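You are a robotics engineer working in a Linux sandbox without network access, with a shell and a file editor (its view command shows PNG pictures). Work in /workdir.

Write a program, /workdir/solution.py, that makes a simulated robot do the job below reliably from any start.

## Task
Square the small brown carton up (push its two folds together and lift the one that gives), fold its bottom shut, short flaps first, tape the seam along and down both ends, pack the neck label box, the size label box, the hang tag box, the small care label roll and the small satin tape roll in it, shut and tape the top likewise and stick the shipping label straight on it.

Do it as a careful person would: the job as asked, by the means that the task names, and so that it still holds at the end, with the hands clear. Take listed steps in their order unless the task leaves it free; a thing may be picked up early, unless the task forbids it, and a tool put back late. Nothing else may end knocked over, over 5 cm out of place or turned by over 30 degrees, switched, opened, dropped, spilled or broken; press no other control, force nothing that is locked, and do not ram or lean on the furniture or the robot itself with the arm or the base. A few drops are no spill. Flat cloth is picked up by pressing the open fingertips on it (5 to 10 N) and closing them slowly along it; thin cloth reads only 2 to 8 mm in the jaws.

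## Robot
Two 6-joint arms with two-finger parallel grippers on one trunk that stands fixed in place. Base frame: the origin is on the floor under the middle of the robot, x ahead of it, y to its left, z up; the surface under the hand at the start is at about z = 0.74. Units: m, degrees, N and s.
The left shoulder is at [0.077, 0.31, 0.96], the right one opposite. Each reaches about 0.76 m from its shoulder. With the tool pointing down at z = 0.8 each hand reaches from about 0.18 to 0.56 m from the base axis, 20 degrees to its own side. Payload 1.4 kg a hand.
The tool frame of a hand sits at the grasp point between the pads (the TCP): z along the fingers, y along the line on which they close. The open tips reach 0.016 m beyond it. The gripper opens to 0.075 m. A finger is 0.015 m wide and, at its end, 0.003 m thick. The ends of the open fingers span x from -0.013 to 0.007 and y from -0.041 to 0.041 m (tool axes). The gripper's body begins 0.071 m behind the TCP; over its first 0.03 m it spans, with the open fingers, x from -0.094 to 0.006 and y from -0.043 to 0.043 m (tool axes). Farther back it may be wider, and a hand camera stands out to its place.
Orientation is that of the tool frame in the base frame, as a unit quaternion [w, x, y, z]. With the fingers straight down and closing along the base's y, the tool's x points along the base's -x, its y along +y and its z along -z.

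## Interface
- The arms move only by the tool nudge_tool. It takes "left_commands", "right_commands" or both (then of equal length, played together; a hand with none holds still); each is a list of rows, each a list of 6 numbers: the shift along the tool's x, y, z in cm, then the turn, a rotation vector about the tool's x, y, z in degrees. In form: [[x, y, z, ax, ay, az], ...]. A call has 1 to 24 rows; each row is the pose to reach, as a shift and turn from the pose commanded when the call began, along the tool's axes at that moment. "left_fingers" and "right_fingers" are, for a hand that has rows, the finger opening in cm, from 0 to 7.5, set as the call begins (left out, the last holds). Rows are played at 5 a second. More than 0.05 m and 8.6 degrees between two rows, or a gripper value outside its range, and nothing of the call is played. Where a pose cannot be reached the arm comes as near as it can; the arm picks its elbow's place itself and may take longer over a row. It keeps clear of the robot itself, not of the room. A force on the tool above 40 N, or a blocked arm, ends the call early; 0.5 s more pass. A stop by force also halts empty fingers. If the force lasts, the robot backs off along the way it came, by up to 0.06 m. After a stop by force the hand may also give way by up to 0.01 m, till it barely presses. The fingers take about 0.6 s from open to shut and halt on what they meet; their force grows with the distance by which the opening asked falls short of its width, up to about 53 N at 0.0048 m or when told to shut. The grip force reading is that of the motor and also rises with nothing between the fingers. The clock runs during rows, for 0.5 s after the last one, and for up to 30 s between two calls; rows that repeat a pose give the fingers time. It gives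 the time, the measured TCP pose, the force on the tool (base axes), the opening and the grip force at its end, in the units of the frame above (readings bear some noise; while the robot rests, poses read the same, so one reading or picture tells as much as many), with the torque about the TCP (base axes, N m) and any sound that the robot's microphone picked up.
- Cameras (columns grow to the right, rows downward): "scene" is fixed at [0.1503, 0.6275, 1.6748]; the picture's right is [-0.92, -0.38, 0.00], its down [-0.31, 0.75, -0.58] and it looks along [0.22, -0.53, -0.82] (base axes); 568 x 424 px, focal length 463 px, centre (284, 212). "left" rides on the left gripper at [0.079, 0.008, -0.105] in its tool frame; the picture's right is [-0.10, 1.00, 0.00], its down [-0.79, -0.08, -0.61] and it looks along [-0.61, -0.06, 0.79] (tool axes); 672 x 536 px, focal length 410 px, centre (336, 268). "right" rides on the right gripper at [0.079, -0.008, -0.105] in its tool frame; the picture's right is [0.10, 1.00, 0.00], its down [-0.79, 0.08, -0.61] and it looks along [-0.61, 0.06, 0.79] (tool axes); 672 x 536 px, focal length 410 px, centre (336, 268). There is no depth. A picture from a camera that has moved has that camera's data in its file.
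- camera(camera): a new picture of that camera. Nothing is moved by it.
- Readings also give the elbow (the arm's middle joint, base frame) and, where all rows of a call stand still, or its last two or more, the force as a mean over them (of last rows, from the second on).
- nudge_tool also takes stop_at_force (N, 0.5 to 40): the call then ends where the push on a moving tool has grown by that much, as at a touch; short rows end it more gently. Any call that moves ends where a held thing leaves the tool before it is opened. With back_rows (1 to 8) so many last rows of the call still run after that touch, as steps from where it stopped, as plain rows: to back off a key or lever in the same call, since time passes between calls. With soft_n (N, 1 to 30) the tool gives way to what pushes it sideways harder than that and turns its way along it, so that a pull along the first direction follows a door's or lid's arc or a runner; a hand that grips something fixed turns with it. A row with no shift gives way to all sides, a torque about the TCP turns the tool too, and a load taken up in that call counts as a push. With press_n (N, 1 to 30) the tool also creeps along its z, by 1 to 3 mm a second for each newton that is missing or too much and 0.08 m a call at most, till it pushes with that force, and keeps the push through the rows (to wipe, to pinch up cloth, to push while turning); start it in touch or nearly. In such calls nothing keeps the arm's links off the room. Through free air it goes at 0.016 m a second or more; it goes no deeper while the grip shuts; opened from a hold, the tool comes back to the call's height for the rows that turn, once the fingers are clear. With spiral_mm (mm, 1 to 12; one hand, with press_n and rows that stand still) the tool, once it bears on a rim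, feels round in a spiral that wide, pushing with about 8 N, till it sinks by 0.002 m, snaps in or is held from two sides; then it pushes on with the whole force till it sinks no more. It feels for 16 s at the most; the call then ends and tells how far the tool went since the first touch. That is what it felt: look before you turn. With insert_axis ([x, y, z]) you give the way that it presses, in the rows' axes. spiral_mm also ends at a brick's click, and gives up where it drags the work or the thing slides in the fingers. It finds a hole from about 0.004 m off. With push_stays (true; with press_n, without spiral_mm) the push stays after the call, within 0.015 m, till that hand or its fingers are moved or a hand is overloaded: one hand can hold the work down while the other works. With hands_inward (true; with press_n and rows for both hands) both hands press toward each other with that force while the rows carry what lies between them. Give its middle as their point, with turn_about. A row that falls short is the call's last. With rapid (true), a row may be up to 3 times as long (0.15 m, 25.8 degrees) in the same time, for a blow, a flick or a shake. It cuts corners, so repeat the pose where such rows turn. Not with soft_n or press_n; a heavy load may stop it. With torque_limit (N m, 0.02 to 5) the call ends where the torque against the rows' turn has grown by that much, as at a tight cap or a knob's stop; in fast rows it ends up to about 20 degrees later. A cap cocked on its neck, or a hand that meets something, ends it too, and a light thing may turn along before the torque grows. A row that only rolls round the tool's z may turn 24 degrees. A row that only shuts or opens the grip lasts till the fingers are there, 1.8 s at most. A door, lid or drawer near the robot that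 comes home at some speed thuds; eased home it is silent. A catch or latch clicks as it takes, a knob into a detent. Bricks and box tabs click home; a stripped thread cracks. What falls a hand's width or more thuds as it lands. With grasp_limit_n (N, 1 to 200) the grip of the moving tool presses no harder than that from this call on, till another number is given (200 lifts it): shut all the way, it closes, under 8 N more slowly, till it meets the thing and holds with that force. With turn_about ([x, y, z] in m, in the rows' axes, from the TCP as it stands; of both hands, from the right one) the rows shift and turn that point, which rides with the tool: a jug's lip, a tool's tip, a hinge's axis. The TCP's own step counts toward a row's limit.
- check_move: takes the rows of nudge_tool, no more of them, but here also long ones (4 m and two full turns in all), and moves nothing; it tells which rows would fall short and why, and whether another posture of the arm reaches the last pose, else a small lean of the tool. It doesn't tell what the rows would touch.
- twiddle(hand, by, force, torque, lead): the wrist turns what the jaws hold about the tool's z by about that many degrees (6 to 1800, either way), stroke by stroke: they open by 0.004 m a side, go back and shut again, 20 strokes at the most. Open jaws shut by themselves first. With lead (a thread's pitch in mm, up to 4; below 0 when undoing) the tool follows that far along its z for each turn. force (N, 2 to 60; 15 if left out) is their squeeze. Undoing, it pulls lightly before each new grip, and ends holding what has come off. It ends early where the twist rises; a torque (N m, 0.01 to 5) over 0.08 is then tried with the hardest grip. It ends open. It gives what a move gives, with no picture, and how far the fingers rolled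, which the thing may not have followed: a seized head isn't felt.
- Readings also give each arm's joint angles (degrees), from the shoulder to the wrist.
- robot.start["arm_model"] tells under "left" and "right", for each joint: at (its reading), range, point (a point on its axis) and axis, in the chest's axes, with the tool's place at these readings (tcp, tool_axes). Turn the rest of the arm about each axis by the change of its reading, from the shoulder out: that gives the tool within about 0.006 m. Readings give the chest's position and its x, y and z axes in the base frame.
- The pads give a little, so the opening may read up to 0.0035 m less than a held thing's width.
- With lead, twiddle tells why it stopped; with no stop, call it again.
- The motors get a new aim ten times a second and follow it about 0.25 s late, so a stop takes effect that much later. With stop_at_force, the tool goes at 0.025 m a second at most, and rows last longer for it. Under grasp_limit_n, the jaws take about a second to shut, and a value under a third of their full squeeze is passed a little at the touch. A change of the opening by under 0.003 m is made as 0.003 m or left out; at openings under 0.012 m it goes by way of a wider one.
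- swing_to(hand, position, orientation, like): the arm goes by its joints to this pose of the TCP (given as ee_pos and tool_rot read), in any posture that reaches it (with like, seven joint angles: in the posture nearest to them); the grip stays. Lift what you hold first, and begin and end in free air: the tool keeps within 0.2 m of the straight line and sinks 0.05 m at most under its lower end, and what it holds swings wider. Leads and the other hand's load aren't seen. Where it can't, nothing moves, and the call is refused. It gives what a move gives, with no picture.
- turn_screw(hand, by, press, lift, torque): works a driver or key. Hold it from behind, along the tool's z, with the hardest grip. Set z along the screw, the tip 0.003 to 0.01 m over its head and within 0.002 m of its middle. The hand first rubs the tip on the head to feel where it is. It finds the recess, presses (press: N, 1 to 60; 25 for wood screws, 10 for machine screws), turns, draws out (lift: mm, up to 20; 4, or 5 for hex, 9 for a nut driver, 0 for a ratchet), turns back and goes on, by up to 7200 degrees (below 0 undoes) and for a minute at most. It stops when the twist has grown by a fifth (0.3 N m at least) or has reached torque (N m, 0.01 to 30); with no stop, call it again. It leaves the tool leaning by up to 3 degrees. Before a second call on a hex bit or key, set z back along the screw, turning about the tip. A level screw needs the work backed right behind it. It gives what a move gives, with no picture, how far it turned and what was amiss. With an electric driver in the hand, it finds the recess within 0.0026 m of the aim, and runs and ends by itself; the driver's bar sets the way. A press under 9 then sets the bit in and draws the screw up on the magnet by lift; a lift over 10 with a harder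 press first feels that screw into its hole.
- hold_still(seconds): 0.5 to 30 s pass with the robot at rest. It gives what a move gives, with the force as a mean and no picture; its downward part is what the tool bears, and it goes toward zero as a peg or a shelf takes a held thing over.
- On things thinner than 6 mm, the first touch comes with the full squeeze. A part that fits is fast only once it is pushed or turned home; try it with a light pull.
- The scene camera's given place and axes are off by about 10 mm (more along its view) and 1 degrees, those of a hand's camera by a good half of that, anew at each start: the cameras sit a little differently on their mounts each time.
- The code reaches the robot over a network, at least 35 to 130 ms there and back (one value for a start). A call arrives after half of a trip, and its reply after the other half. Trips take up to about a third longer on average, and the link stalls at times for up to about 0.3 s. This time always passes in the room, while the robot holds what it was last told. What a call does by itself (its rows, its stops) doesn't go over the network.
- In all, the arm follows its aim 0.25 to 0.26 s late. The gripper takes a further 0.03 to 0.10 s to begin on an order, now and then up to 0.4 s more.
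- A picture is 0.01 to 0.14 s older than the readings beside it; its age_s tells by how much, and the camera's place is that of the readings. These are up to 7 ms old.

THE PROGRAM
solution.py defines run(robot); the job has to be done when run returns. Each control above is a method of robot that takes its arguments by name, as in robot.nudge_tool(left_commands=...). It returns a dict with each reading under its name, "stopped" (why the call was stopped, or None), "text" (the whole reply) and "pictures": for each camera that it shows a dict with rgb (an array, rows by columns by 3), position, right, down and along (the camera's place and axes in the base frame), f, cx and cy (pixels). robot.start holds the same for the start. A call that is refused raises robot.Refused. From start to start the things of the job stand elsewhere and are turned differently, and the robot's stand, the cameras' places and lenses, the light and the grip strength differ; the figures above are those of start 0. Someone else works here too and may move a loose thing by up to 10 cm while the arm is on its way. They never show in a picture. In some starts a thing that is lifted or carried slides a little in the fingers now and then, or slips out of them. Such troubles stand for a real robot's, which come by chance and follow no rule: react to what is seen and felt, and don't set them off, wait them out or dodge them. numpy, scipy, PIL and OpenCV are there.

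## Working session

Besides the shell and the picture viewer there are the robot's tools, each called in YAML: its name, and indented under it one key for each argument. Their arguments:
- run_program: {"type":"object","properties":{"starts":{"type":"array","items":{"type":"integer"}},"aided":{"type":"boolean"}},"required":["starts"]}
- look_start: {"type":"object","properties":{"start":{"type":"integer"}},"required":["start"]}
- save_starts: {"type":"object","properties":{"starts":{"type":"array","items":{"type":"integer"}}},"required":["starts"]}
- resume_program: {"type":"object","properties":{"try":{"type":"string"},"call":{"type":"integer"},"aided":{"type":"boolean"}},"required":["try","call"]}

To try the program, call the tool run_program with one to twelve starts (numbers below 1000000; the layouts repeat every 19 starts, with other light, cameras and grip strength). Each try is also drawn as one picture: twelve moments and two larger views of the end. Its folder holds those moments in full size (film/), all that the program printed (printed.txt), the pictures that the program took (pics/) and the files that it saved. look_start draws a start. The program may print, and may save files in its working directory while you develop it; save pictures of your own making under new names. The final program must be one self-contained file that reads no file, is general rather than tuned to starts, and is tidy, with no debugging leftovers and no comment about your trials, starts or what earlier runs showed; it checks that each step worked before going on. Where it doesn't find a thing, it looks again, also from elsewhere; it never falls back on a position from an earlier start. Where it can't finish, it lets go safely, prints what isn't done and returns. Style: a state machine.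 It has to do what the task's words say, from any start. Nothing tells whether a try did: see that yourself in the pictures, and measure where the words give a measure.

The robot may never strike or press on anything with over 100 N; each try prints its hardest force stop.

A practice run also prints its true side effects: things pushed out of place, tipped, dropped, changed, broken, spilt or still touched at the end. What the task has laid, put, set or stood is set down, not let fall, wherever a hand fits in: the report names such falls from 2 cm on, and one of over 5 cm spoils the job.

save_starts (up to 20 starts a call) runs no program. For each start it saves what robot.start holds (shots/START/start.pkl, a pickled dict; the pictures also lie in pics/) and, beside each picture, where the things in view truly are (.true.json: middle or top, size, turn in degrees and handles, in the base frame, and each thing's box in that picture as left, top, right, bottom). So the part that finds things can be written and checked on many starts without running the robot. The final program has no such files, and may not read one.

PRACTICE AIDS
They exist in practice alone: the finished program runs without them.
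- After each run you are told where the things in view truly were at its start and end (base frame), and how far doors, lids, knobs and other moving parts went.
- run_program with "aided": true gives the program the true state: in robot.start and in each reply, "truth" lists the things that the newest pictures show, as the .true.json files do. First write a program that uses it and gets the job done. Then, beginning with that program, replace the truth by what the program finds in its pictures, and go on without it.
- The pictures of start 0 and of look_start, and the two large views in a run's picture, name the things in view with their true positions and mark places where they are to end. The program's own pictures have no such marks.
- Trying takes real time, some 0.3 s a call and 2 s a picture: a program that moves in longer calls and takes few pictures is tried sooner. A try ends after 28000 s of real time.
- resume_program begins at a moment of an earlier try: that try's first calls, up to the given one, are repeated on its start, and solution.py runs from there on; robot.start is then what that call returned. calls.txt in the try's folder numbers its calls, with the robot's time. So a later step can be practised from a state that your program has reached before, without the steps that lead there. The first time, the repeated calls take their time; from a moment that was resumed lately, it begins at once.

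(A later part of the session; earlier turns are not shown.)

```bash
cd /workdir; cat src/k_job.py
```

```text
# ------------------------------------------------------------------------------------------------ the job

def require(condition, trouble):
    if not condition:
        raise Setback(trouble)


class Job:
    """The state machine. A state is a method that does one step and returns the next state."""
    SETBACKS, VISITS = 5, 30
    STEPS = ('carton squared up', 'bottom shut and taped', 'goods packed', 'top shut and taped', 'label stuck on',
             'tape gun put back')

    def __init__(self, robot):
        self.rig, self.scene = Rig(robot), Scene()
        self.eyes, self.layout = Eyes(self.rig, self.scene), None
        self.arms = self.left, self.right = self.rig.arms
        self.state, self.done = self.survey, set()
        self.setbacks, self.visits = collections.Counter(), collections.Counter()
        self.unpacked, self.taken = [good.name for good in GOODS], {}
        self.gun_home = self.fallen = None

    def run(self):
        while self.state:
            self.step()
        missing = [step for step in self.STEPS if step not in self.done]
        print('Not done: ' + '; '.join(missing) if missing else 'The job is done.')

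    def step(self):
        state = self.recover if self.fallen else self.state
        name = state.__name__
        key = name, len(self.done), len(self.unpacked)
        self.visits[key] += 1
        try:
            require(self.visits[key] <= self.VISITS, 'no headway')
            self.state = state()
        except Setback as setback:
            print(f'{name}: {setback}')
            self.setbacks[key] += 1
            self.let_go()
            self.fallen = self.fallen or next((thing.name for thing in self.scene.values() if thing.edge), None)
            self.state = self.after_setback(name) if self.setbacks[key] <= self.SETBACKS else self.after_failure(name)

    def after_setback(self, name):
        """Most states look first and can simply be tried again; the others go by way of one that does."""
        detours = {self.review_tube: ('square_up', 'stand_up'), self.review_station: ('bring_to_station',),
                   self.review_flaps: ('fold_short_flaps', 'fold_far_flap', 'fold_near_flap', 'hold_down', 'start_tape',
                                       'run_tape', 'check_tape'),
                   self.review_turn: ('turn_over', 'pack'), self.check_label: ('stick_label',)}
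        return next((review for review, names in detours.items() if name in names), self.state)

    def after_failure(self, name):
        self.fallen = None
        if name == 'withdraw':
            return None
        return self.return_gun if self.gun_home and name != 'return_gun' else self.withdraw

    @property
    def carton(self):
        return self.scene['carton']

    @property
    def station(self):
        return self.layout.bottom if self.carton.stance == 'inverted' else self.layout.top

    # Moves that several states use.

    def play(self, *motions, **options):
        self.rig.play(*motions, **options)

    def move(self, goals, grip=None, past=(), rest=0):
        self.rig.travel(goals, self.scene.boxes(*past), grip, rest=rest)

    def lift(self, *arms, height=0.04):
        """Takes the push off and draws the hands up, and back if they cannot go straight up."""
        def way_out(arm):
            T = arm.goal
            ends = [shifted(raised(T, height * up), -T[:3, 2] * height * (1 - up)) for up in (1, 0.5, 0)]
            return next((end for end in ends if arm.room(end) > 2), ends[-1])

        self.play(*(arm.to(way_out(arm), push=[ZERO]) for arm in arms))

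    def approach(self, arm, thing, hover, opening):
        """Hovers over a thing, and gives its place after a last look at it."""
        other = self.rig.other(arm)
        self.move({arm: hover} if other.push.any() else {arm: hover, other: other.rest}, opening, rest=2)
        glimpsed = self.eyes.glance(thing, arm)
        seen = glimpsed or self.eyes.look(thing, [arm])
        require(near(seen, thing, 0.03, 15), f'the {thing.name} is not where it was')
        if not glimpsed:
            self.move({arm: hover}, opening)
        return seen

    def grip(self, arm, thing, T, width, hard=False):
        """Shuts the fingers gently on a thing, and then perhaps hard."""
        self.play(arm.to(raised(T, 0.025), T))
        self.play(arm.stay(5, grip=0.0), grasp_limit_n=15)
        if hard:
            self.play(arm.stay(3, grip=0.0), grasp_limit_n=200)
        require(abs(arm.width - width) < 0.007, f'the fingers did not close on the {thing.name}')
        self.taken[arm] = thing, T

    def take_up(self, arm, held, load=None):
        """Lifts what the hand has gripped and makes sure that it has come along."""
        width, arm.held, arm.load = arm.width, held, load
        self.play(arm.to(raised(arm.goal, 0.05)))
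        require(abs(arm.width - width) < 0.007, 'the thing slipped out')

    def release(self, arm, opening):
        arm.load = None
        self.play(arm.stay(1))
        self.play(arm.stay(3, grip=min(opening, OPEN)), grasp_limit_n=200)
        arm.held = None
        self.taken.pop(arm, None)

    def put(self, arm, T, past=()):
        """Sets what the hand holds down on the table."""
        width = arm.width
        self.move({arm: raised(T, 0.05)}, past=past)
        require(abs(arm.width - width) < 0.007, 'the thing slipped out')
        self.play(arm.to(raised(T, 0.002), step=0.012))
        require(arm.lag[2] < 0.018, 'something is in the way')
        self.release(arm, width + 0.024)
        self.lift(arm, height=0.055)

    def put_back(self, arm):
        thing, T = self.taken[arm]
        self.put(arm, T, [thing])

    def back_off(self, arm):
        with contextlib.suppress(Setback):
            for _ in range(4):
                self.lift(arm)
                if box_gaps(*arm.balls(arm.aim), self.scene.boxes() or FIXTURES).min() > 0.005:
                    break

    def give_up(self, arm):
        """Puts back what a hand holds, or else notes where that has fallen or will."""
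        for attempt in range(3):
            if arm.width < 0.01:
                break
            if attempt:
                self.back_off(self.rig.other(arm))
                self.back_off(arm)
            with contextlib.suppress(Setback):
                self.put_back(arm)
            if arm not in self.taken:
                return
        thing, T = self.taken.pop(arm)
        under = arm.actual @ inverse(T) @ thing.frame
        self.scene.note(thing.placed((*under[:2, 3], azimuth(under[:3, 0]))))
        self.fallen = thing.name

    def let_go(self):
        """Empties the hands and draws them clear."""
        for arm in self.arms:
            if arm in self.taken:
                self.give_up(arm)
            arm.held = arm.load = None
        with contextlib.suppress(Setback):
            self.play(*(arm.stay(3, [ZERO], min(OPEN, arm.width + 0.015)) for arm in self.arms), grasp_limit_n=200)
        for arm in self.arms:
            self.back_off(arm)

    def pick(self, grasp):
        """Takes a good and gives the place that it had."""
        arm, good = grasp.arm, grasp.good
        hover = raised(grasp.pose(grasp.aligned(good)), HOVER)
        good = grasp.aligned(self.approach(arm, good, hover, grasp.opening))
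        T = grasp.pose(good)
        self.grip(arm, good, T, good.size[1])
        self.take_up(arm, good.balls(T))
        return good

    def relocate(self, grasp, place):
        good = self.pick(grasp)
        self.put(grasp.arm, grasp.pose(place), [good])
        if not self.eyes.glance(self.scene.note(place), grasp.arm):
            self.eyes.look(place, [grasp.arm])

    # The states.

    def survey(self):
        for arm in self.arms:
            self.rig.synchronise(arm, 0.005)
        self.eyes.survey()
        self.rig.table = self.scene['table']
        self.layout = Layout(self.rig, self.scene)
        return self.clear_space

    def recover(self):
        """Comes first after a slip: finds the thing, and tips it over if it has come to rest on an edge."""
        thing = self.eyes.retrace(self.scene[self.fallen])
        if not thing.edge:
            self.fallen = None
            return self.state
        arm, (hover, T, *tilts, off), flat = self.layout.tipping(thing)
        self.move({arm: hover}, OPEN)
        self.grip(arm, thing, T, thing.thickness)
        self.play(arm.along(tilts))
        self.release(arm, thing.thickness + 0.025)
        self.scene.note(flat)
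        self.play(arm.to(off))
        return self.state

    def clear_space(self):
        """Moves the goods out of the room that the carton and the hands need."""
        self.eyes.take_stock(self.unpacked)
        packing = replace(self.layout.spit, stance='upright')
        stowage = Stowage(self.layout, self.unpacked, packing, self.layout.keep_out(self.carton))
        for good in stowage.misplaced():
            if relocation := stowage.relocation(good):
                self.relocate(*relocation)
                return self.clear_space
            print(f'there is no better place for the {good.name} yet')
        return self.drag_blank

    def drag_blank(self):
        """Slides the flat carton to its station under the fingertips of both hands."""
        blank = self.eyes.look(self.carton, self.arms)
        if near(blank, self.layout.blank, 0.018, 6):
            return self.square_up
        route = [blank, *self.layout.route(blank)]
        ways = {arm: self.layout.dragging(arm, route) for arm in self.arms}
        self.move({arm: raised(way[0], 0.04) for arm, way in ways.items()}, 0.0)
        self.play(*(arm.to(way[0]) for arm, way in ways.items()))
        self.play(*(arm.stay(2, -4 * EZ) for arm in self.arms))
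        strides = {arm: np.diff(np.array(way)[:, :3, 3], axis=0) for arm, way in ways.items()}
        self.scene.note(route[-1])
        self.play(*(arm.along(way[1:], [2.8 * d / max(np.linalg.norm(d), 0.004) - 4 * EZ for d in strides[arm]])
                    for arm, way in ways.items()))
        self.lift(*self.arms)
        return self.drag_blank

    def square_up(self):
        """Pushes the two folds together and lifts the right one, well past square since the card springs back."""
        left, right = self.arms
        across = self.carton.toward(EY)
        tube = self.carton.placed(self.carton.place - 0.008 * across)
        guides = {left: fence_pose, right: arc_pose}
        beside = {left: shifted(fence_pose(tube, 2), 0.018 * across - 0.002 * EZ), right: arc_pose(tube, 2)}
        self.move({arm: raised(T, 0.04) for arm, T in beside.items()}, 0.0)
        self.play(*(arm.to(T, step=0.012, grip=GAUGE * (arm is right)) for arm, T in beside.items()))
        self.play(*(arm.stay(3, -3 * EZ) for arm in self.arms))
        floor = {arm: np.clip(arm.lag[2], -0.004, 0.004) for arm in self.arms}

        def swing(start, end, share=1.0):
            walls = steps(start, end, 1.5 if max(start, end) < 15 else 3)
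            self.play(*(arm.along([raised(guides[arm](tube, wall), floor[arm]) for wall in walls],
                                  [share * squeeze(arm, tube, wall) for wall in walls]) for arm in self.arms))

        def leave(out, up):
            self.play(*(arm.to(shifted(arm.goal, out * arm.side * across + up * EZ), push=[ZERO]) for arm in self.arms))

        def slack():
            """How much nearer the hands are to each other than their aims, less what they bend under the push."""
            return (right.lag - left.lag) @ across - 0.0008 * right.push[:3] @ across

        self.scene.note(tube)
        self.play(left.to(raised(beside[left], floor[left] + 0.002), raised(fence_pose(tube, 2), floor[left]),
                          step=0.005, push=[ZERO, -1.5 * across]),
                  right.to(raised(arc_pose(tube, tube.wall), floor[right]), step=0.005))
        self.play(left.stay(3, -5 * across), right.stay(3, 5 * across - 2 * EZ))
        require(slack() < 0.028, 'the fingers missed a fold')
        self.play(*(arm.stay(6, squeeze(arm, tube, tube.wall)) for arm in self.arms))
        seated, stages = slack(), np.maximum((0, 14, 40), tube.wall)
        for start, end in zip(stages, stages[1:]):
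            swing(start, end)
            if not seated - 0.011 < slack() < 0.04:
                swing(end, tube.wall, 0.25)
                leave(0.008, 0.06)
                raise Setback('the fold did not give')
        self.scene.note(replace(tube, wall=SPRUNG))
        swing(stages[-1], OVERBEND)
        self.rig.wait(1)
        swing(OVERBEND, SPRUNG + 5, 0.0)
        leave(0.05, 0.04)
        return self.review_tube

    def review_tube(self):
        """Sees how far the tube has got: still flat, open, or standing."""
        lying = self.carton if self.carton.stance == 'lying' else replace(self.layout.blank, wall=SPRUNG)
        tube = self.eyes.look(self.carton, self.arms, [self.layout.stood, replace(lying, wall=8.0), lying], wall=12)
        if tube.stance != 'lying':
            return self.bring_to_station
        if tube.wall > 38:
            return self.stand_up
        if tube.wall < AJAR:
            self.scene.note(replace(tube, wall=2.0))
            return self.drag_blank
        return self.square_up

    def stand_up(self):
        """Pinches the upper bottom flap and swings the tube up to stand on its top flaps."""
        right = self.right
        entry, swing = self.layout.righting(self.carton)
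        self.move({self.left: self.left.rest, right: entry[0]}, 0.06)
        self.play(right.to(*entry[1:], step=0.02))
        self.play(right.along(padded(line(entry[-1], swing[0], 0.012), 6), grip=0.0))
        require(right.width > 0.001, 'the fingers missed the flap')
        self.scene.note(self.layout.stood)
        self.play(right.to(*swing[1:-1], step=0.018))
        self.play(right.to(swing[-1], step=0.01))
        self.play(right.stay(3, grip=0.04))
        self.play(right.to(shifted(swing[-1], EZ * 0.01 - swing[-1][:3, 2] * 0.04)))
        return self.review_tube

    def bring_to_station(self):
        """Carries the carton by its short flaps to where it is shut, and sets its corners square."""
        carton, station = self.carton, self.station
        if near(carton, station, 0.02, 6) and abs(carton.wall - 90) < 6:
            self.done.add('carton squared up')
            return self.park_gun
        lift, pull = (0.012, 2 * EZ) if carton.stance == 'upright' else (0.006, ZERO)
        self.move({arm: pinch_pose(arm, carton, HOVER) for arm in self.arms}, 0.04)
        self.play(*(arm.to(pinch_pose(arm, carton)) for arm in self.arms))
        self.play(*(arm.stay(4, grip=0.0) for arm in self.arms))
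        require(min(arm.width for arm in self.arms) > 0.001, 'the fingers missed a flap')
        self.play(*(arm.to(pinch_pose(arm, carton, lift), step=0.006, push=pull) for arm in self.arms))
        stops = [replace(station, wall=91.0)]
        if carton.wall < 80:
            stops.insert(0, sheared(self.layout.stood))
< truncated lines 323-383 >
...FOLD), 60, past_shut)
            self.rig.wait(3)
            self.play(right.along([RIGHT_FOLD.pose(carton, angle) for angle in steps(past_shut, 40, 12)], [ZERO]))
            carton = self.eyes.look(replace(carton, right=64.0), [left], wall=3, right=8, far=5, near=3)
            require(carton.right > 50, 'the right flap sprang back')
        self.press(right, LEFT_FOLD, self.begin_fold(right, LEFT_FOLD), 60, 98)
        self.play(right.to(BRIDGE.pose(carton, 100), step=0.01, push=BRIDGE.push(carton, 100)))
        self.scene.note(replace(carton, right=92.0, left=92.0))
        return self.fold_far_flap

    def fold_far_flap(self):
        """Folds the far flap over the short ones; the right hand leaves them and pins it."""
        left, right, carton = self.left, self.right, self.carton
        start = self.begin_fold(left, FAR_FOLD)
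        self.press(left, FAR_FOLD, start, max(start, 25), 50)
        if right.push.any():
            T = raised(right.goal, 0.06)
            self.play(right.to(T, shifted(T, carton.toward((-0.02, -0.04, 0.05))), step=0.02, push=[ZERO]))
        self.press(left, FAR_FOLD, 50, 70, 93)
        self.scene.note(replace(carton, far=90.0, right=90.0, left=90.0))
        self.move({right: raised(pin_pose(carton), 0.025)}, 0.0)
        self.play(right.to(pin_pose(carton), step=0.008))
        self.play(right.stay(2, -8 * EZ))
        self.lift(left)
        return self.fold_near_flap

    def fold_near_flap(self):
        """Folds the near flap and keeps both shut with the left hand, across the seam."""
        left, right = self.left, self.right
        carton = self.eyes.look(self.carton, [left], far=8)
        require(carton.far > SHUT, 'the far flap sprang up')
        self.press(left, NEAR_FOLD, self.begin_fold(left, NEAR_FOLD), 46, 90)
        self.play(left.stay(3, -13 * EZ), right.to(raised(right.goal, 0.04), push=[ZERO]))
        carton = self.eyes.look(carton.shut(), [right], near=8, far=8)
        require(min(carton.near, carton.far) > SHUT, 'the long flaps sprang up')
        self.scene.note(carton.shut())
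        return self.start_tape

    def review_flaps(self):
        """Sees which flaps are still open after a setback."""
        carton = self.carton
        stages = ((0, 0, 0, 0), (0, 64, 0, 0), (0, 0, 0, 60), (0, 64, 0, 60), (0, 85, 50, 85), (50, 85, 50, 85),
                  (90, 90, 90, 90))
        states = [replace(carton, **dict(zip(FLAPS, stage))) for stage in stages]
        carton = self.eyes.look(carton, self.arms, states, near=12, far=12)
        if not self.swing_gun(self.layout.parked):
            return self.review_flaps
        if not self.layout.workable(carton):
            if max(carton.right, carton.left) < 25:
                return self.bring_to_station
            carton = self.slide(carton.placed(self.station.place))
        if min(carton.near, carton.far) > SHUT:
            self.scene.note(carton.shut())
            return self.hold_down
        return self.fold_far_flap if carton.far > 25 else self.fold_short_flaps

    def hold_down(self):
        """Lays the left hand across flaps that have stayed shut, as it lies after folding them."""
        T = NEAR_FOLD.pose(self.carton, 90)
        self.move({self.left: raised(T, 0.025)}, 0.0)
        self.play(self.left.to(T, step=0.008))
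        self.play(self.left.stay(3, -13 * EZ))
        return self.start_tape

    def start_tape(self):
        """Takes the gun and gets the tape to catch on the right end; else lays the gun down to begin anew."""
        right, carton = self.right, self.carton
        require(self.layout.pinnable(carton) > 0.15, 'the hands would meet while taping the carton where it stands')
        if not self.swing_gun(self.layout.parked):
            return self.start_tape
        gun = self.scene['tape gun']
        gun = self.approach(right, gun, raised(gun.frame @ TAPING_GRIP, 0.06), 0.05)
        self.grip(right, gun, gun.frame @ TAPING_GRIP, HANDLE, hard=True)
        gripped = self.rig.photograph(right)
        self.take_up(right, GUN_BALLS, GUN_LOAD)
        self.move({right: taping_pose(carton, *TAPE_START[0, :3])}, past=[gun])
        if gun_shift(gripped, self.rig.photograph(right)) > 28:
            print('the tape gun has slid in the fingers')
        elif any(self.catch_tape(attempt) for attempt in range(3)):
            return self.run_tape
        else:
            print('the tape has not caught')
        self.put_back(right)
        require(near(self.eyes.look(carton, [right]), carton, 0.012, 3), 'the carton has shifted')
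        return self.start_tape

    def catch_tape(self, attempt):
        """Rolls a little on the right end, higher and harder each time; backs off unless the tape is then heard."""
        higher = vec(0, 0.005, 0, 0, 0) * attempt
        start, catch = TAPE_START + higher, TAPE_CATCH * (1, 1, 1, 1 + 0.15 * attempt, 1) + higher
        self.rig.sounds.clear()
        self.roll([*start, catch[0]], 0.012)
        self.roll(catch, 0.003)
        if 'rip' not in self.rig.sounds:
            self.roll([catch[-1], *start[1::-1]], 0.012)
            return False
        return True

    def roll(self, way, step):
        self.play(rolling(self.right, self.carton, way, step))
        require(np.linalg.norm(self.right.lag) < 0.026, 'the tape gun has snagged')

    def run_tape(self):
        """Rolls the strip up the right end, along the seam and down the left end."""
        left, gun = self.left, self.scene['tape gun']
        for part in (TAPE_RISE[:3], TAPE_RISE[2:]):
            self.roll(part, 0.012)
        self.lift(left, height=0.02)
        anchor, _ = self.layout.anchor(self.carton)
        self.move({left: raised(anchor, 0.02)}, 0.0, [gun])
        self.play(left.to(anchor, step=0.008))
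        self.play(left.stay(2, ANCHOR_PUSH))
        for part in (TAPE_FALL[:4], TAPE_FALL[3:8]):
            self.roll(part, 0.007)
        on_edge = self.right.lag[2] > 0.008
        self.roll(TAPE_DETOUR if on_edge else TAPE_FALL[7:], 0.007)
        unbroken = 'snap' not in self.rig.sounds
        for part in (TAPE_CUT[:2], TAPE_CUT[1:]):
            self.roll(part, 0.007)
        self.lift(left, height=0.02)
        self.move({left: left.rest}, past=[gun])
        require(unbroken, 'the tape broke on the way')
        return self.lay_gun_down

    def lay_gun_down(self):
        if self.right in self.taken:
            self.put_back(self.right)
        return self.check_tape if self.swing_gun(self.layout.parked) else self.lay_gun_down

    def seam_taped(self, carton, arm):
        """Whether the half of the seam on the arm's side is taped; None if it cannot be seen."""
        ends = sorted((0, arm.side * LENGTH / 2))
        seam = lattice([block((-0.008, ends[0], LID), (0.008, ends[1], LID), carton.frame)], 0.008)
        return self.eyes.taped(seam, carton.toward(EX * 0.048), EZ, 0.08, arm)

    def end_taped(self, carton, arm):
        end = arm.side * (LENGTH / 2 + CARD)
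        tail = lattice([block((-0.008, end, LID - 0.034), (0.008, end, LID - 0.014), carton.frame)], 0.005)
        return self.eyes.taped(tail, carton.toward(EX * 0.048), carton.toward(EY * arm.side), 0.04, arm)

    def check_tape(self):
        carton = self.eyes.look(self.carton, self.arms)
        for arm, taped in itertools.product(self.arms, (self.seam_taped, self.end_taped)):
            require(taped(carton, arm) is not False, f'tape is missing toward the {arm.name} end')
        self.done.add('bottom shut and taped' if carton.stance == 'inverted' else 'top shut and taped')
        return self.turn_over if carton.stance == 'inverted' else self.stick_label

    def slide(self, station):
        """Slides and turns the shut carton between both hands."""
        carton = self.carton
        force = 2.5 if carton.stance == 'inverted' else 4.0
        route = passing(carton, station, turn=4.5)

        def squeeze(arm, each):
            return each.toward(unit(EX - EY)) * force * arm.side

        self.move({arm: cage_pose(arm, carton, 0.015, 0.04) for arm in self.arms}, 0.05)
        self.play(*(arm.to(cage_pose(arm, carton, 0.015), cage_pose(arm, carton), step=0.012) for arm in self.arms))
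        self.play(*(arm.stay(2, squeeze(arm, carton)) for arm in self.arms))
        self.scene.note(station)
        self.play(*(arm.along([cage_pose(arm, each) for each in route], [squeeze(arm, each) for each in route])
                    for arm in self.arms))
        self.play(*(arm.to(cage_pose(arm, station, 0.015), cage_pose(arm, station, 0.015, 0.04), push=[ZERO])
                    for arm in self.arms))
        return self.eyes.look(station, self.arms)

    def turn_over(self):
        """Lifts the carton between both hands, rolls it half a turn and sets it on its taped bottom."""
        carton = self.carton
        if not near(carton, self.layout.spit, 0.02, 8):
            self.slide(carton.placed(self.layout.spit.place))
            return self.turn_over

        def through(stages, **options):
            ways = {arm: [spit_pose(arm, carton, *stage) for stage in stages] for arm in self.arms}
            self.play(*(arm.along(way, **options) for arm, way in ways.items()))

        self.move({arm: spit_pose(arm, carton, SPIT_GRIP, 0, 0.02) for arm in self.arms}, 0.0)
        through([(SPIT_GRIP, 0, out) for out in steps(0.02, 0, 0.007)])
        self.play(*(arm.stay(3, carton.toward(-13 * EY * arm.side)) for arm in self.arms))
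        through([(height, 0) for height in steps(SPIT_GRIP, SPIT_CLEAR, 0.012)])
        self.scene.note(carton.turned_over())
        through([(SPIT_CLEAR, roll) for roll in steps(0, SPIT_ROLL, 6.9)])
        through([(height, SPIT_ROLL) for height in steps(SPIT_CLEAR, SPIT_DOWN, 0.01)])
        through([(SPIT_DOWN + 0.005, SPIT_ROLL - 5, out) for out in steps(0, 0.025, 0.01)], push=[ZERO])
        return self.review_turn

    def review_turn(self):
        """Sees where the carton stands, and by the tape on its top whether it is still bottom up."""
        carton = self.eyes.look(self.carton, self.arms)
        if len(self.unpacked) == len(GOODS):
            upright = carton.stance == 'upright'
            inverted = carton.turned_over() if upright else carton
            if all(self.seam_taped(inverted, arm) is upright for arm in self.arms):
                self.scene.note(carton.turned_over())
        return self.pack if self.carton.stance == 'upright' else self.turn_over

    def pack(self):
        """Packs the next good; one that stands awkwardly is first put down somewhere handier."""
        if not self.unpacked:
            self.done.add('goods packed')
            return self.bring_to_station
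        self.eyes.take_stock(self.unpacked)
        left, carton, good = self.left, self.carton, self.scene[self.unpacked[0]]
        stowage = Stowage(self.layout, self.unpacked, carton)
        grade, grasp = stowage.fetching(good, self.scene.boxes(good))
        if grade != stowage.DIRECT:
            relocation = stowage.relocation(good)
            require(relocation, f'the {good.name} is out of reach')
            self.relocate(*relocation)
            return self.pack
        good = self.pick(grasp)
        berthed = BERTHS[good.name].holding(good, carton)
        T, opening = grasp.pose(berthed), good.size[1] + 0.012
        way = threaded(left, shifted(T, carton.toward((0, 0.006, 0.006))), opening, left.held, carton)
        self.move({left: way[-1]}, past=[good])
        require(abs(left.width - good.size[1]) < 0.007, 'the thing slipped out')
        self.play(left.along(way[::-1] + [raised(T, 0.003), T]))
        for aside in (0.008, 0.014):
            if left.lag[2] > 0.011:
                beside = shifted(T, carton.toward(EY * aside))
                self.play(left.to(raised(T, 0.03), raised(beside, 0.03), raised(beside, 0.003), T, step=0.012))
        require(left.lag[2] < 0.011 and np.linalg.norm(left.lag) < 0.02, f'the {good.name} did not go in')
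        require(abs(left.width - good.size[1]) < 0.007, 'the thing slipped out')
        self.release(left, opening)
        del self.scene[self.unpacked.pop(0)]
        self.play(left.along(way))
        return self.review_turn

    def stick_label(self):
        """Peels the label off its feeder, lays its free end on the far flap, lets go and presses it down."""
        left, right, carton = self.left, self.right, self.carton
        station, hold = self.layout.labelling(carton)
        if station is not carton:
            self.slide(station)
            return self.stick_label
        self.move({left: left.rest})
        label = self.eyes.look(self.scene['shipping label'], [right])
        (before, pinch, *way_off), (above, laid, *way_out) = hold.peeling(label), hold.laying(carton)
        self.move({right: before}, 0.03)
        for back in (0.0, 0.004, 0.008):
            self.play(right.to(shifted(pinch, label.toward(-EX * back)), step=0.01))
            self.play(right.stay(4, grip=0.0))
            if right.width < 0.0015:
                break
            self.play(right.stay(3, grip=0.03))
        else:
            self.play(right.to(before, step=0.01))
            raise Setback('the fingers shut on the feeder')
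        self.play(right.to(*way_off, step=0.01))
        right.held = hold.balls()
        self.move({right: above, left: raised(dab_pose(carton, 0.06), 0.06)}, 0.0, [label])
        self.play(right.to(laid, step=0.01))
        self.dab(0.035)
        self.release(right, 0.015)
        self.play(right.to(*way_out, step=0.01))
        self.scene.note(stuck_label(carton))
        self.move({right: right.rest})
        for along, across in ((0, 0), (-0.036, 0.018), (-0.036, -0.018), (0.036, -0.018), (0.036, 0.018)):
            self.dab(along, across)
        self.lift(left)
        return self.check_label

    def dab(self, along, across=0.0):
        T = dab_pose(self.carton, along, across)
        self.play(self.left.to(raised(self.left.goal, 0.012), raised(T, 0.012), T, push=[ZERO]))
        self.play(self.left.stay(2, -5 * EZ))

    def check_label(self):
        """The label is on the carton, or else still on its feeder."""
        meant = self.scene.note(stuck_label(self.eyes.look(self.carton, [self.left])))
        label = self.eyes.sight(meant, [self.left])
        if not label:
            label = self.eyes.sight(Label(*self.scene['label feeder'].place), [self.right])
            require(label, 'the label is neither on the carton nor on its feeder')
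            return self.stick_label
        if near(label, meant, 0.03, 10):
            self.done.add('label stuck on')
        else:
            print('the label has stuck askew')
        return self.return_gun

    def return_gun(self):
        if not self.swing_gun(self.gun_home):
            return self.return_gun
        self.done.add('tape gun put back')
        return self.withdraw

    def withdraw(self):
        self.move({arm: arm.rest for arm in self.arms})


def run(robot):
    Job(robot).run()
```

```bash
cd /workdir; cat tmp/th.py; sed -n 85,125p src/j_layout.py; sed -n 250,300p src/j_layout.py
```

```text
import sys; sys.path.insert(0,'/workdir/dev')
from st import *
np.set_printoptions(precision=0,suppress=True,linewidth=200)
job=state('099_start121',18); left=job.left
def show(name,berth,lead,carton):
    good=[g for g in GOODS if g.name==name][0]; b=berth.holding(good,carton); g=Grasp(left,b,berth.pitch,berth.offset); T=g.pose(b)
    held=b.balls(T); op=good.size[1]+.012
    way=threaded(left,shifted(T,carton.toward((0,lead,0.006))),op,held,carton)
    Q,room=left.solve(np.array([w[:3,:3] for w in [T]+way]),np.array([w[:3,3] for w in [T]+way]))
    gaps=box_gaps(*left.balls(Q,op,None),carton.boxes()[:8]).min(1)
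    c=[(w@inverse(T)@b.frame)[:3,3]-b.frame[:3,3] for w in way]
    print(name[:5],berth.along,berth.pitch,'left',np.array([1000*x@carton.toward(EY) for x in c]),'up',np.array([1000*x[2] for x in c[:3]]),'gap',gaps*1000,'room %.0f'%room.min())
for pl in ((.39,.01,0),(.35,.01,0),(.45,.01,0)):
    c=Carton(*pl,'upright',87.5); print(pl)
    for n in list(BERTHS)[2:]: show(n,BERTHS[n],.006,c)
    for al,lead in ((.005,.016),):
        for p in (1,5,10): show('care label roll',Berth(al,.036,p,0),lead,c)
    for al,lead in ((-.064,.008),):
        for p in (-7,-4): show('satin tape roll',Berth(al,.036,p,0),lead,c)
        return [carton], reaches + self.caging(carton)

    def caging(self, carton):
        return [Reach(arm, [cage_pose(arm, carton), cage_pose(arm, carton, 0.015, 0.04)], 0.05) for arm in self.arms]

    def turning(self, carton):
        upright = replace(carton, stance='upright')
        stages = ((SPIT_GRIP, 0, 0.02), (SPIT_CLEAR, 0), (SPIT_CLEAR, 80), (SPIT_CLEAR, SPIT_ROLL),
                  (SPIT_DOWN, SPIT_ROLL), (SPIT_DOWN, SPIT_ROLL, 0.025))
        reaches = [Reach(arm, [spit_pose(arm, carton, *stage) for stage in stages]) for arm in self.arms]
        reaches += [Reach(arm, [pinch_pose(arm, upright, 0.01)], 0.04) for arm in self.arms]
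        berths = [(good, BERTHS[good.name]) for good in GOODS]
        reaches.append(Reach(self.left, [Grasp(self.left, good, berth.pitch, berth.offset).pose(
            berth.holding(good, upright)) for good, berth in berths], 0.06))
        return [carton, upright], reaches + self.caging(carton)

    def labelling(self, carton):
        """Where the shut carton is to stand and how the label is held, so that it can be both peeled and laid."""
        label, feeder = self.scene['shipping label'], self.scene['label feeder']
        boxes = self.scene.boxes(carton, label, feeder)

        @functools.lru_cache(None)
        def peeling(hold):
            way = hold.peeling(label)
            return min(Reach(self.right, way, 0.03, gap=0.012).ease(boxes + carton.boxes()),
                       Reach(self.right, way, 0.03, gap=0.002).clearance(feeder.boxes()))

        @functools.lru_cache(None)
        def standing(place):
            reaches = [Reach(self.left, [dab_pose(place, along) for along in (-0.04, 0.06)])]
            if place is not carton:
                reaches += self.caging(carton) + self.caging(place)
            return self.merit([place, *passing(carton, place, 0.03, 12)], reaches, boxes + feeder.boxes())

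        def merit(option):
            place, hold = option
            if peeling(hold) < 0:
                return peeling(hold) - 9
            laying = Reach(self.right, hold.laying(place), 0.015, gap=0.01)
            return min(peeling(hold), standing(place), laying.ease(boxes + feeder.boxes() + place.boxes()))

        self.arms, self.scene, self.table = layout.arms, layout.scene, layout.table
        self.waiting, self.carton = [self.scene[name] for name in waiting], carton
        self.keep_out = keep_out or low(lattice(carton.boxes()))

    def later(self, good):
        """What is on the table when it is this good's turn."""
        packed = self.waiting[:[other.name for other in self.waiting].index(good.name) + 1]
        return self.scene.boxes(self.carton, *packed) + self.carton.boxes()

    def fetching(self, good, boxes):
        """How easily the good is then fetched, and the grasp."""
        berth, (left, right) = BERTHS[good.name], self.arms
        for grade, ways in enumerate((grasps(left, good, boxes, [berth.pitch], [berth.offset]),
                                      grasps(left, good, boxes), grasps(right, good, boxes))):
            for grasp in ways:
                return grade, grasp
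        return self.STRANDED, None

    def in_the_way(self, good, margin=0.012):
        return self.keep_out.query(lattice(good.boxes())[:, :2])[0].min() < margin

    def misplaced(self):
        return [good for good in self.waiting
                if self.in_the_way(good) or self.fetching(good, self.later(good))[0] == self.STRANDED]

    def takings(self, good):
        """Some ways to take a good now, with either hand."""
        boxes, end = self.scene.boxes(good), good.size[0] / 2 - 0.014
        odd = {} if good.round else {'offsets': (0.0, -end, end), 'skews': (0, -15, 15, -25, 25)}
        ways = [grasp for arm in self.arms for grasp in itertools.islice(grasps(arm, good, boxes, **odd), 6)]
        return sorted(ways, key=lambda grasp: abs(grasp.skew) / 10 + bool(grasp.offset))

    def places(self, good):
        """Free places on the table for a good, turned in various ways."""
        left, points = self.arms[0], lattice(TRUNK[:1] + self.scene.boxes(good, self.table))
        taken = KDTree(points[points[:, 2] < TABLE + 0.2, :2])
        spots = np.array(list(itertools.product(np.arange(0.2, 0.74, 0.02), np.arange(-0.4, 0.6, 0.02))))
        spots = spots[(self.table.margin(spots) > 0.03) & (taken.query(spots)[0] > 0.045)]
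        for spot, turn in itertools.product(spots, (0,) if good.round else (0, -30, 30, -60, 60)):
            place = good.placed((*spot, left.bearing(spot) + turn))
            outline = place.solids()[0] if good.round else lattice(place.boxes(), 0.05)
            fresh = math.dist(spot, good.place[:2]) > 0.02 or abs(wrap(place.yaw - good.yaw, 180)) > 20
            if fresh and taken.query(outline[:, :2])[0].min() > 0.026 and self.table.margin(outline).min() > 0.01:
                yield place

    def relocation(self, good):
        """A grasp and a better place for a good, or None."""
        def badness(place):
            if self.in_the_way(place, 0.012 if place is good else 0.02):
                return 9
            hindering = any(lane.query(lattice(place.boxes())[:, :2])[0].min() < 0.015 for lane in lanes)
```

```bash
cd /workdir; grep -n "GOODS\b" -A8 src/e_models.py | head -60; grep -n "^LENGTH\|^CARD\|^FLAP\|LID" src/e_models.py | head; cat tmp/pk2.py; python tmp/th.py
```

```text
222:GOODS = tuple(kind(0, 0, 0, name=name, size=size, colour=colour, round=size[0] == size[1])
223-              for kind, name, size, colour in ((Good, 'neck label box', (0.09, 0.05, 0.034), Colour.GREEN),
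224-                                               (Good, 'size label box', (0.075, 0.045, 0.03), Colour.YELLOW),
225-                                               (Good, 'hang tag box', (0.095, 0.052, 0.036), Colour.BLUE),
226-                                               (PrintedRoll, 'care label roll', (0.055, 0.055, 0.032), Colour.CARD),
227-                                               (Good, 'satin tape roll', (0.055, 0.055, 0.032), Colour.PINK)))
228-
229-
230-@dataclass(frozen=True)
63:LENGTH, WIDTH, CARD, FLAP = 0.22, 0.15, 0.0035, 0.0765
64:LONG_HINGE, SHORT_HINGE, LID = 0.0505, 0.0465, 0.0523
65:FLAPS = {'near': -EX, 'right': -EY, 'far': EX, 'left': EY}
93:        height = LID if self.stance == 'upright' else LONG_HINGE + FLAP
import sys,os; sys.path.insert(0,'/workdir/dev')
from st import *
# last pictures in which the pink roll is seen inside card
tiles=[]
for d in sys.argv[1:]:
    got=[]
    for f in sorted(glob.glob(f'/workdir/runs/{d}/pics/*.png'),key=lambda f:int(os.path.basename(f).split('_')[0]))[-45:]:
        rgb=cv2.imread(f)[...,::-1].copy(); r,g,b=np.log(cv2.GaussianBlur(rgb,(0,0),1).astype(np.float32)+6).transpose(2,0,1)
        pink=((g-(r+b)/2<-.16)&(r-b>-.1)&(r-b<.5)).astype(np.uint8); pink=cv2.morphologyEx(pink,cv2.MORPH_OPEN,disc(1))
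        fl=classify(rgb); card=(fl&int(Colour.CARD|Colour.DARK|Colour.TAPE))>0
        n,lab,st,c=cv2.connectedComponentsWithStats(cv2.dilate(pink,disc(3)))
        if n<2: continue
        k=1+st[1:,4].argmax(); x,y=map(int,c[k])
        if st[k,4]<1500: continue
        tab=(fl&int(Colour.TABLE))>0
        if tab[max(y-50,0):y+50,max(x-50,0):x+50].mean()>.15: continue
        crop=cv2.getRectSubPix(rgb,(200,200),(float(x),float(y))); crop=(255*(crop/255.)**.6).astype(np.uint8)
        cv2.putText(crop,d[-3:]+' '+os.path.basename(f)[:-4],(2,14),0,.45,(255,255,0),1); got.append(crop)
    got=got[:3]; tiles+=got+[np.zeros((200,200,3),np.uint8)]*(3-len(got))
tiles+=[np.zeros((200,200,3),np.uint8)]*(-len(tiles)%6)
cv2.imwrite('/workdir/tmp/m.png',np.vstack([np.hstack(tiles[i:i+6]) for i in range(0,len(tiles),6)])[...,::-1])
(0.39, 0.01, 0)
hang  -0.047 -3 left [  6.  -4.  -6.  -6.  -6.  -7.  -9. -13. -15. -19. -23. -25.] up [ 6. 24. 40.] gap [ 1. -5. 12. 15. 15. 15. 18. 24. 32. 36. 42. 52. 66.] room 22
care  -0.008 1 left [ 6.  6.  6.  5.  5.  3.  0. -3.  1. -2.] up [ 6. 24. 42.] gap [ 7.  9. 13. 13. 15. 21. 29. 33. 39. 48. 62.] room 22
satin -0.07 -7 left [  6.  -4.  -4.  -7. -12. -13. -16. -18. -20. -22.] up [ 6. 24. 42.] gap [13. 13. 13. 13. 15. 21. 29. 33. 38. 48. 60.] room 21
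care  0.005 1 left [16. 16. 16. 15. 15. 18. 15. 19. 16. 13.] up [ 6. 24. 42.] gap [ 6. 10. 13. 13. 15. 21. 29. 33. 39. 48. 62.] room 22
care  0.005 5 left [16. 16. 16. 16. 16. 15. 18. 15. 12. 10.] up [ 6. 24. 42.] gap [ 6.  1. 13. 13. 15. 22. 29. 33. 39. 48. 62.] room 22
care  0.005 10 left [16. 17. 17. 17. 17. 17. 21. 18. 15. 13.] up [ 6. 24. 42.] gap [-8. -8. 13. 13. 15. 21. 29. 33. 39. 48. 62.] room 22
satin -0.064 -7 left [  8.   2.   2.  -6.  -6.  -6.  -9. -11. -13. -15.] up [ 6. 24. 42.] gap [13. 13. 13. 13. 15. 21. 29. 33. 38. 48. 60.] room 21
satin -0.064 -4 left [  8.   2.   2.  -5.  -5.  -5.  -8. -11. -13. -15.] up [ 6. 24. 42.] gap [13. 13. 13. 13. 15. 21. 29. 33. 39. 48. 61.] room 21
(0.35, 0.01, 0)
hang  -0.047 -3 left [  6.  -4.  -6.  -6.  -6.  -6.  -6.  -9. -11. -15. -12. -16.] up [ 6. 24. 40.] gap [ 1. -5. 12. 15. 15. 15. 18. 24. 32. 36. 42. 52. 65.] room 22
care  -0.008 1 left [6. 6. 6. 5. 5. 5. 3. 0. 4. 1.] up [ 6. 24. 42.] gap [ 7.  9. 13. 13. 15. 21. 29. 33. 39. 48. 61.] room 22
satin -0.07 -7 left [  6.  -4.  -4.  -7. -12. -12. -13. -11. -13.  -9.] up [ 6. 24. 42.] gap [13. 13. 13. 13. 15. 21. 28. 33. 38. 47. 60.] room 21
care  0.005 1 left [16. 16. 16. 15. 15. 15. 13. 10. 14. 11.] up [ 6. 24. 42.] gap [ 6. 10. 13. 13. 15. 21. 29. 33. 39. 48. 61.] room 22
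care  0.005 5 left [16. 16. 16. 16. 16. 16. 15. 13. 10.  7.] up [ 6. 24. 42.] gap [ 6.  1. 13. 13. 15. 22. 29. 33. 39. 48. 61.] room 22
care  0.005 10 left [16. 17. 17. 17. 17. 17. 17. 16. 13. 10.] up [ 6. 24. 42.] gap [-8. -8. 13. 13. 15. 21. 29. 33. 39. 48. 61.] room 22
satin -0.064 -7 left [ 8.  2.  2. -6. -6. -6. -6. -4. -6. -2.] up [ 6. 24. 42.] gap [13. 13. 13. 13. 15. 21. 29. 33. 38. 47. 60.] room 21
satin -0.064 -4 left [  8.   2.   2.  -5.  -5.  -5.  -5.  -8. -11. -12.] up [ 6. 24. 42.] gap [13. 13. 13. 13. 15. 21. 29. 33. 39. 48. 60.] room 21
(0.45, 0.01, 0)
hang  -0.047 -3 left [  6.  -4.  -6.  -7.  -9. -13. -15. -17. -21. -18. -22. -27.] up [ 6. 24. 41.] gap [ 1. -5. 12. 15. 15. 15. 18. 24. 29. 32. 39. 50. 65.] room 17
care  -0.008 1 left [ 6.  5.  8.  7. 10.  7.  5.  8.  6.  3.] up [ 6. 24. 42.] gap [ 7.  9. 13. 13. 15. 22. 29. 33. 39. 49. 62.] room 18
satin -0.07 -7 left [  6.  -5.  -7. -10. -13. -14. -15. -18. -19. -22.] up [ 6. 24. 42.] gap [13. 13. 13. 13. 15. 21. 29. 33. 39. 47. 60.] room 21
care  0.005 1 left [16. 20. 18. 22. 25. 22. 20. 23. 21. 18.] up [ 6. 24. 42.] gap [ 6. 10. 13. 13. 15. 22. 29. 33. 39. 49. 62.] room 12
care  0.005 5 left [16. 16. 15. 13. 17. 14. 17. 15. 12.  9.] up [ 6. 24. 42.] gap [ 6.  1. 13. 13. 15. 22. 29. 33. 39. 49. 62.] room 20
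care  0.005 10 left [16. 17. 17. 16. 20. 17. 20. 18. 15. 12.] up [ 6. 24. 42.] gap [-8. -8. 13. 13. 15. 21. 29. 33. 39. 49. 62.] room 23
satin -0.064 -7 left [  8.   2.   0.  -3.  -4.  -6.  -8. -11. -12. -15.] up [ 6. 24. 42.] gap [13. 13. 13. 13. 15. 21. 28. 33. 39. 47. 60.] room 21
satin -0.064 -4 left [  8.   2.   2.  -6.  -8.  -9. -12. -15. -17. -19.] up [ 6. 24. 42.] gap [13. 13. 13. 13. 15. 21. 28. 33. 39. 48. 60.] room 21
```

```bash
cd /workdir; cat src/h_eyes.py
```

```text
# ------------------------------------------------------------------------------------------ finding things

PLACE = {'x': 0.015, 'y': 0.015, 'yaw': 6}
HINT, MATCH, SURE = 0.3, 0.55, 0.75
UNSEEN = [block((0.17, -0.9, TABLE), (1.1, 0.9, 0.87)), block((0.62, -0.9, TABLE), (1.1, 0.9, 1.1)),
          block((0.42, -0.9, TABLE), (1.1, -0.58, 1.7))]
SURVEY = (((0.36, 0.36), (0.36, -0.47)), ((0.6, 0.32), (0.62, -0.36)), ((0.42, 0.1), (0.62, -0.08)))
OUTSKIRTS = ((0.45, -0.62), (0.2, -0.62), (0.0, -0.65), (0.7, -0.55), (0.38, -0.2), (0.3, 0.52), (0.55, 0.52),
             (0.25, 0.15), (0.72, 0.1))


def find(thing, views, spreads, others):
    """Searches whole pictures for a thing; its best fit and how well that matches."""
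    evidence = [Evidence(view, thing, others) for view in views]
    marks = [apply(inverse(pose(rot_z(thing.yaw), (thing.x, thing.y, 0))), mark) for mark in thing.marks()]
    points = np.vstack(marks)
    middle, size = (points.min(0) + points.max(0)) / 2, np.ptp(points[:, :2], axis=0).max()
    parts = [mark.mean(0) for mark in marks] if len(marks) < 3 else [middle]

    def guess(point, yaw, part=middle):
        return thing.placed((*(point - rot_z(yaw) @ part)[:2], yaw))

    def promise(point):
        near = sorted(evidence, key=lambda item: -item.amount(point, size / 2))[:3]
        guesses = [guess(point, yaw, part) for yaw in thing.turns(point) for part in parts]
        covers = [sum(item.overlap(each.marks()) for item in near) for each in guesses]
        order = np.argsort(covers)[::-1]
        area = sum(item.view.cover(guesses[order[0]].marks()).sum() for item in near)
        return max(covers) / (1 + area), [guesses[k] for k in order[:4]], near

    spreads = thing.unknowns({**spreads, 'x': size / 6, 'y': size / 6, 'yaw': 15})
    patches = [(abs(math.log(count / (1 + item.view.cover(guess(point, thing.yaw).marks()).sum()))), point)
               for item in evidence for point, count in item.view.blobs(item.score > 0, middle[2])]
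    spots, best = [], (thing, 0.0)
    for misfit, point in sorted(patches, key=lambda patch: patch[0]):
        if misfit < 1.5 and len(spots) < 30 and all(math.dist(point, spot) > size / 3 for spot in spots):
            spots.append(point)
    for _, guesses, near in sorted(map(promise, spots), key=lambda lead: -lead[0])[:4]:
        rough = max((search(each, near, spreads) for each in guesses), key=lambda result: result[1])[0]
        best = max(best, refine(rough, near, spreads), key=lambda result: result[1])
        if best[1] > SURE:
            break
    return best


def find_table(views):
    """Fits the table top to the places that show its colour and to those that show the floor round it."""
    cells = np.stack(np.meshgrid(np.arange(-40, 120), np.arange(-100, 100), 0, indexing='ij'), -1)[:, :, 0] / 100
    top, floor = (sum(lookup(view.has(colour), view.pixels(cells + TABLE * EZ)).astype(int) for view in views)
                  for colour in (Colour.TABLE, Colour.FLOOR))
    top, floor = np.float32(top > 3 * floor), np.float32(floor > top)
    offsets = np.moveaxis(np.mgrid[-80:81, -80:81], 0, -1) / 100

    def fitted(yaw):
        depth = Table(0, 0, yaw).margin(offsets)
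        inside, rim = np.float32(depth > 0), np.float32(np.abs(depth) < 0.04)
        score = (cv2.filter2D(top, -1, inside * (0.1 + 0.3 * rim), borderType=cv2.BORDER_CONSTANT)
                 + cv2.filter2D(floor, -1, rim * (1 - inside) - inside, borderType=cv2.BORDER_CONSTANT))
        return score.max(), Table(*cells.reshape(-1, 3)[score.argmax(), :2], yaw)

    score, table = max(map(fitted, np.arange(-60, 61, 1.5)), key=lambda result: result[0])
    if score < 500:
        raise Setback('the table was not seen')
    return table


def patch(x, y):
    return lattice([block((x - 0.15, y - 0.15, TABLE), (x + 0.15, y + 0.15, TABLE))], 0.075)


def nearest(arms, spot):
    return min(arms, key=lambda arm: math.dist(arm.root[:2], spot))


class Eyes:
    """Takes the hand cameras to where they see things, and keeps the scene up to date."""

    def __init__(self, rig, scene):
        self.rig, self.scene = rig, scene

    def shoot(self, subjects, boxes, distances=(0.42, 0.56), elevations=(50, 88), earlier=(), side=EZ):
        """A picture by each arm of the points given for it, rather from one side and not as the earlier ones."""
        goals = {}
        for arm, points in subjects.items():
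            other = self.rig.other(arm)
            Q, cameras, shown = viewpoints(arm, points, distances, elevations, boxes,
                                           Body(other, goals[other], OPEN) if other in goals else at_rest(other))
            novelty = np.min([np.linalg.norm(cameras[:, :3, 3] - view.camera[:3, 3], axis=1) for view in earlier]
                             + [np.full(len(Q), 0.15)], axis=0)
            merit = 4 * shown + 8 * novelty - cameras[:, :3, 2] @ side - np.abs(Q - arm.aim).max(1) / 150
            if len(Q):
                goals[arm] = Q[np.argmax(merit)]
        if goals:
            self.rig.travel(goals, boxes, grip=OPEN, rest=1)
        return [self.rig.photograph(arm) for arm in goals]

    def survey(self):
        """Calibrates the arms against the flat carton and finds every thing."""
        self.scene.clear()
        views = [view for spots in SURVEY
                 for view in self.shoot({arm: patch(*spot) for arm, spot in zip(self.rig.arms, spots)}, UNSEEN)]
        blank = self.rough_blank(views)
        for arm in self.rig.arms:
            views += self.walk_round(arm, blank)
        self.scene.note(calibrate(self.rig.arms, views, blank))
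        self.scene.note(find_table(views))
        board, quality = find(Board(0, 0, 0), views, {}, self.scene.values())
        if quality > HINT:
            self.scene.note(board)
        plainest_first = sorted(GOODS, key=lambda good: isinstance(good, PrintedRoll))
        for thing in (Gun(0.45, -0.5, 0), Label(0.6, -0.3, 0), *plainest_first):
            self.seek([thing], views, self.rig.arms, UNSEEN)
        label = self.scene['shipping label']
        self.scene.note(label.placed(self.scene.note(self.feeder_under(label, views)).place))

    @staticmethod
    def feeder_under(label, views):
        """The feeder is at that end of the label where the pictures show least else than its dark colour."""
        def doubt(feeder):
            pixels = [view.flags[view.cover(feeder.solids()) & ~view.cover(label.solids(), 3) & view.clear]
                      for view in views]
            return np.mean(np.concatenate(pixels) != int(feeder.colour))

        return min((Feeder(label.x, label.y, wrap(label.yaw + turn)) for turn in (0, 180)), key=doubt)

    @staticmethod
    def rough_blank(views):
        """The flat carton is by far the largest patch of card."""
        patches = [(size * math.dist(point, view.camera[:3, 3]) ** 2, point) for view in views
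                   for point, size in view.blobs(view.has(Colour.CARD), TABLE)]
        if not patches:
            raise Setback('the flat carton was not found')
        point = max(patches, key=lambda each: each[0])[1]
        evidence = [Evidence(view, Carton(0, 0, 0)) for view in views]
        guesses = [Carton(*(point + rot_z(yaw) @ EY * WIDTH / 2)[:2], yaw) for yaw in range(-50, 51, 25)]
        return max((search(guess, evidence, {'x': 0.04, 'y': 0.04, 'yaw': 15}) for guess in guesses),
                   key=lambda result: result[1])[0]

    def walk_round(self, arm, blank):
        """Pictures of the flat carton from postures as unlike each other as can be."""
        other = self.rig.other(arm)
        self.rig.travel({other: other.rest}, UNSEEN)
        points = np.array([blank.at(0, y, z) for y in np.linspace(-0.185, 0.185, 6) for z in (-0.127, 0.127)])
        Q, _, shown = viewpoints(arm, points, (0.27, 0.48), (38, 88), UNSEEN, at_rest(other))
        if not len(Q):
            raise Setback('the flat carton cannot be looked at')
        Q, chosen, views = Q[shown >= min(0.7, np.percentile(shown, 80))], [arm.aim], []
        for _ in range(8):
            unlike = np.linalg.norm((Q[:, None] - np.array(chosen)) * (1.5, 1.5, 1, 1, 1.5, 0.6), axis=2).min(1)
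            chosen.append(Q[np.argmax(unlike)])
        while len(chosen) > 1:
            closest = 1 + np.argmin(np.abs(np.array(chosen[1:]) - arm.aim).max(1))
            self.rig.travel({arm: chosen.pop(closest)}, UNSEEN, rest=1)
            views.append(self.rig.photograph(arm))
        return views

    def seek(self, states, views, arms, boxes):
        """Finds a thing in the pictures at hand, or else looks over the table for it, adding to them.

        If it may be in several states, it takes two close views to tell them apart.
        """
        def best(pictures):
            return max((find(state, pictures, {}, others) for state in states), key=lambda result: result[1])

        thing = states[0]
        spots = sorted([*OUTSKIRTS, *sum(SURVEY, ())], key=lambda spot: math.dist(spot, thing.place[:2]))
        new, others = views, self.scene.others(thing)
        while True:
            found, quality = best(new) if new else (None, 0.0)
            if quality > HINT and (quality < SURE or states[1:]):
                closer = []
                for _ in states[:2]:
                    closer += self.inspect(found, [nearest(arms, found.place[:2])], boxes, earlier=views + closer)
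                found, quality = best(closer)
                views += closer
            if quality > MATCH:
                return self.scene.note(found)
            if not spots:
                raise Setback(f'the {thing.name} was not found')
            spot = spots.pop(0)
            new = self.shoot({nearest(arms, spot): patch(*spot)}, boxes + self.scene.boxes(), (0.36, 0.56),
                             earlier=views)
            views += new

    def inspect(self, thing, arms, boxes, further=0.0, earlier=()):
        """Pictures of a thing from as near as shows the whole of it."""
        points = thing.points()[::3 if isinstance(thing, Carton) else 1]
        size = np.ptp(points, axis=0).max()
        distances = (0.17 + 0.45 * size + further, 0.3 + 0.6 * size + further)
        return self.shoot(dict.fromkeys(arms, points), boxes + self.scene.boxes(), distances, (40, 80), earlier)

    def match(self, states, views, spreads):
        """The thing as the pictures show it, starting from the states that it may be in; or None."""
        others, best = self.scene.others(states[0]), (None, MATCH)
        for fitting, state in itertools.product((fit, find), states):
            found, quality = fitting(state, views, state.unknowns(spreads), others)
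            if quality > best[1]:
                best = replace(found, yaw=state.yaw + wrap(found.yaw - state.yaw, state.period)), quality
            if best[0] and state is states[-1]:
                return self.scene.note(best[0])
        return None

    def sight(self, thing, arms, otherwise=(), **spreads):
        """A thing that is expected in that state, or else in others, or None; spreads name what may differ."""
        views = []
        self.scene.note(thing)
        for further in (0.0, 0.08):
            views += self.inspect(thing, arms, [], further, views)
            found = views and self.match([thing, *otherwise], views, {**PLACE, **spreads})
            if found:
                return found
        return None

    def look(self, thing, arms, otherwise=(), **spreads):
        """Like sight, but a thing that is not where it was is searched for."""
        found = self.sight(thing, arms, otherwise, **spreads)
        if not found and isinstance(thing, Carton):
            raise Setback('the carton does not look as it should')
        found = found or self.retrace(thing)
        if found.edge:
            raise Setback(f'the {thing.name} has fallen over')
        return found

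    def take_stock(self, names):
        """Sees whether things are where they were left, as someone else works here too, and looks for the others."""
        things, subjects = [self.scene[name] for name in names], collections.defaultdict(list)
        for thing in things:
            subjects[nearest(self.rig.arms, thing.place[:2])] += thing.solids()
        views = self.shoot({arm: np.vstack(solids)[::3] for arm, solids in subjects.items()}, self.scene.boxes(),
                           (0.3, 0.56))
        for thing in things:
            found, quality = fit(thing, views, thing.unknowns(PLACE), self.scene.others(thing)) if views else (thing, 0)
            if quality < MATCH or not near(found, thing, 0.015, 12):
                self.look(thing, [nearest(self.rig.arms, thing.place[:2])])

    def retrace(self, thing):
        """A thing that has fallen or been moved, wherever and in whichever way it has come to rest."""
        arms, spot = [arm for arm in self.rig.arms if not arm.push.any()], thing.place[:2]
        views = self.shoot({nearest(arms, spot): patch(*spot)}, self.scene.boxes(), (0.3, 0.5))
        return self.seek(thing.stances(), views, arms, [])

    def glance(self, thing, arm):
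        """A last look from where the hand hovers, in case the thing has been moved meanwhile; None if unsure."""
        spreads = thing.unknowns({**PLACE, 'base': 0.003})
        found, quality = fit(thing, [self.rig.photograph(arm)], spreads, self.scene.others(thing))
        if quality < SURE or not near(found, thing, 0.025, 15):
            return None
        self.scene.note(replace(found, base=TABLE))
        return found

    def taped(self, points, aside, normal, tint, arm):
        """Whether the points on the carton are by tint redder than the card aside, or glint; None if unseen."""
        for view in self.shoot({arm: points}, self.scene.boxes(), (0.2, 0.36), (20, 85), side=3 * unit(normal + EZ)):
            beside = np.vstack([points + aside, points - aside])
            facing = unit(view.camera[:3, 3] - points.mean(0)) @ normal > 0.2
            if facing and min(view.shows(points), view.shows(beside)) > 0.4:
                red, green, blue = np.log(view.colours(points) / np.median(view.colours(beside), axis=0)).T
                return bool(np.mean((red - green > tint) | (blue > 0.25)) > 0.8)
        return None
```

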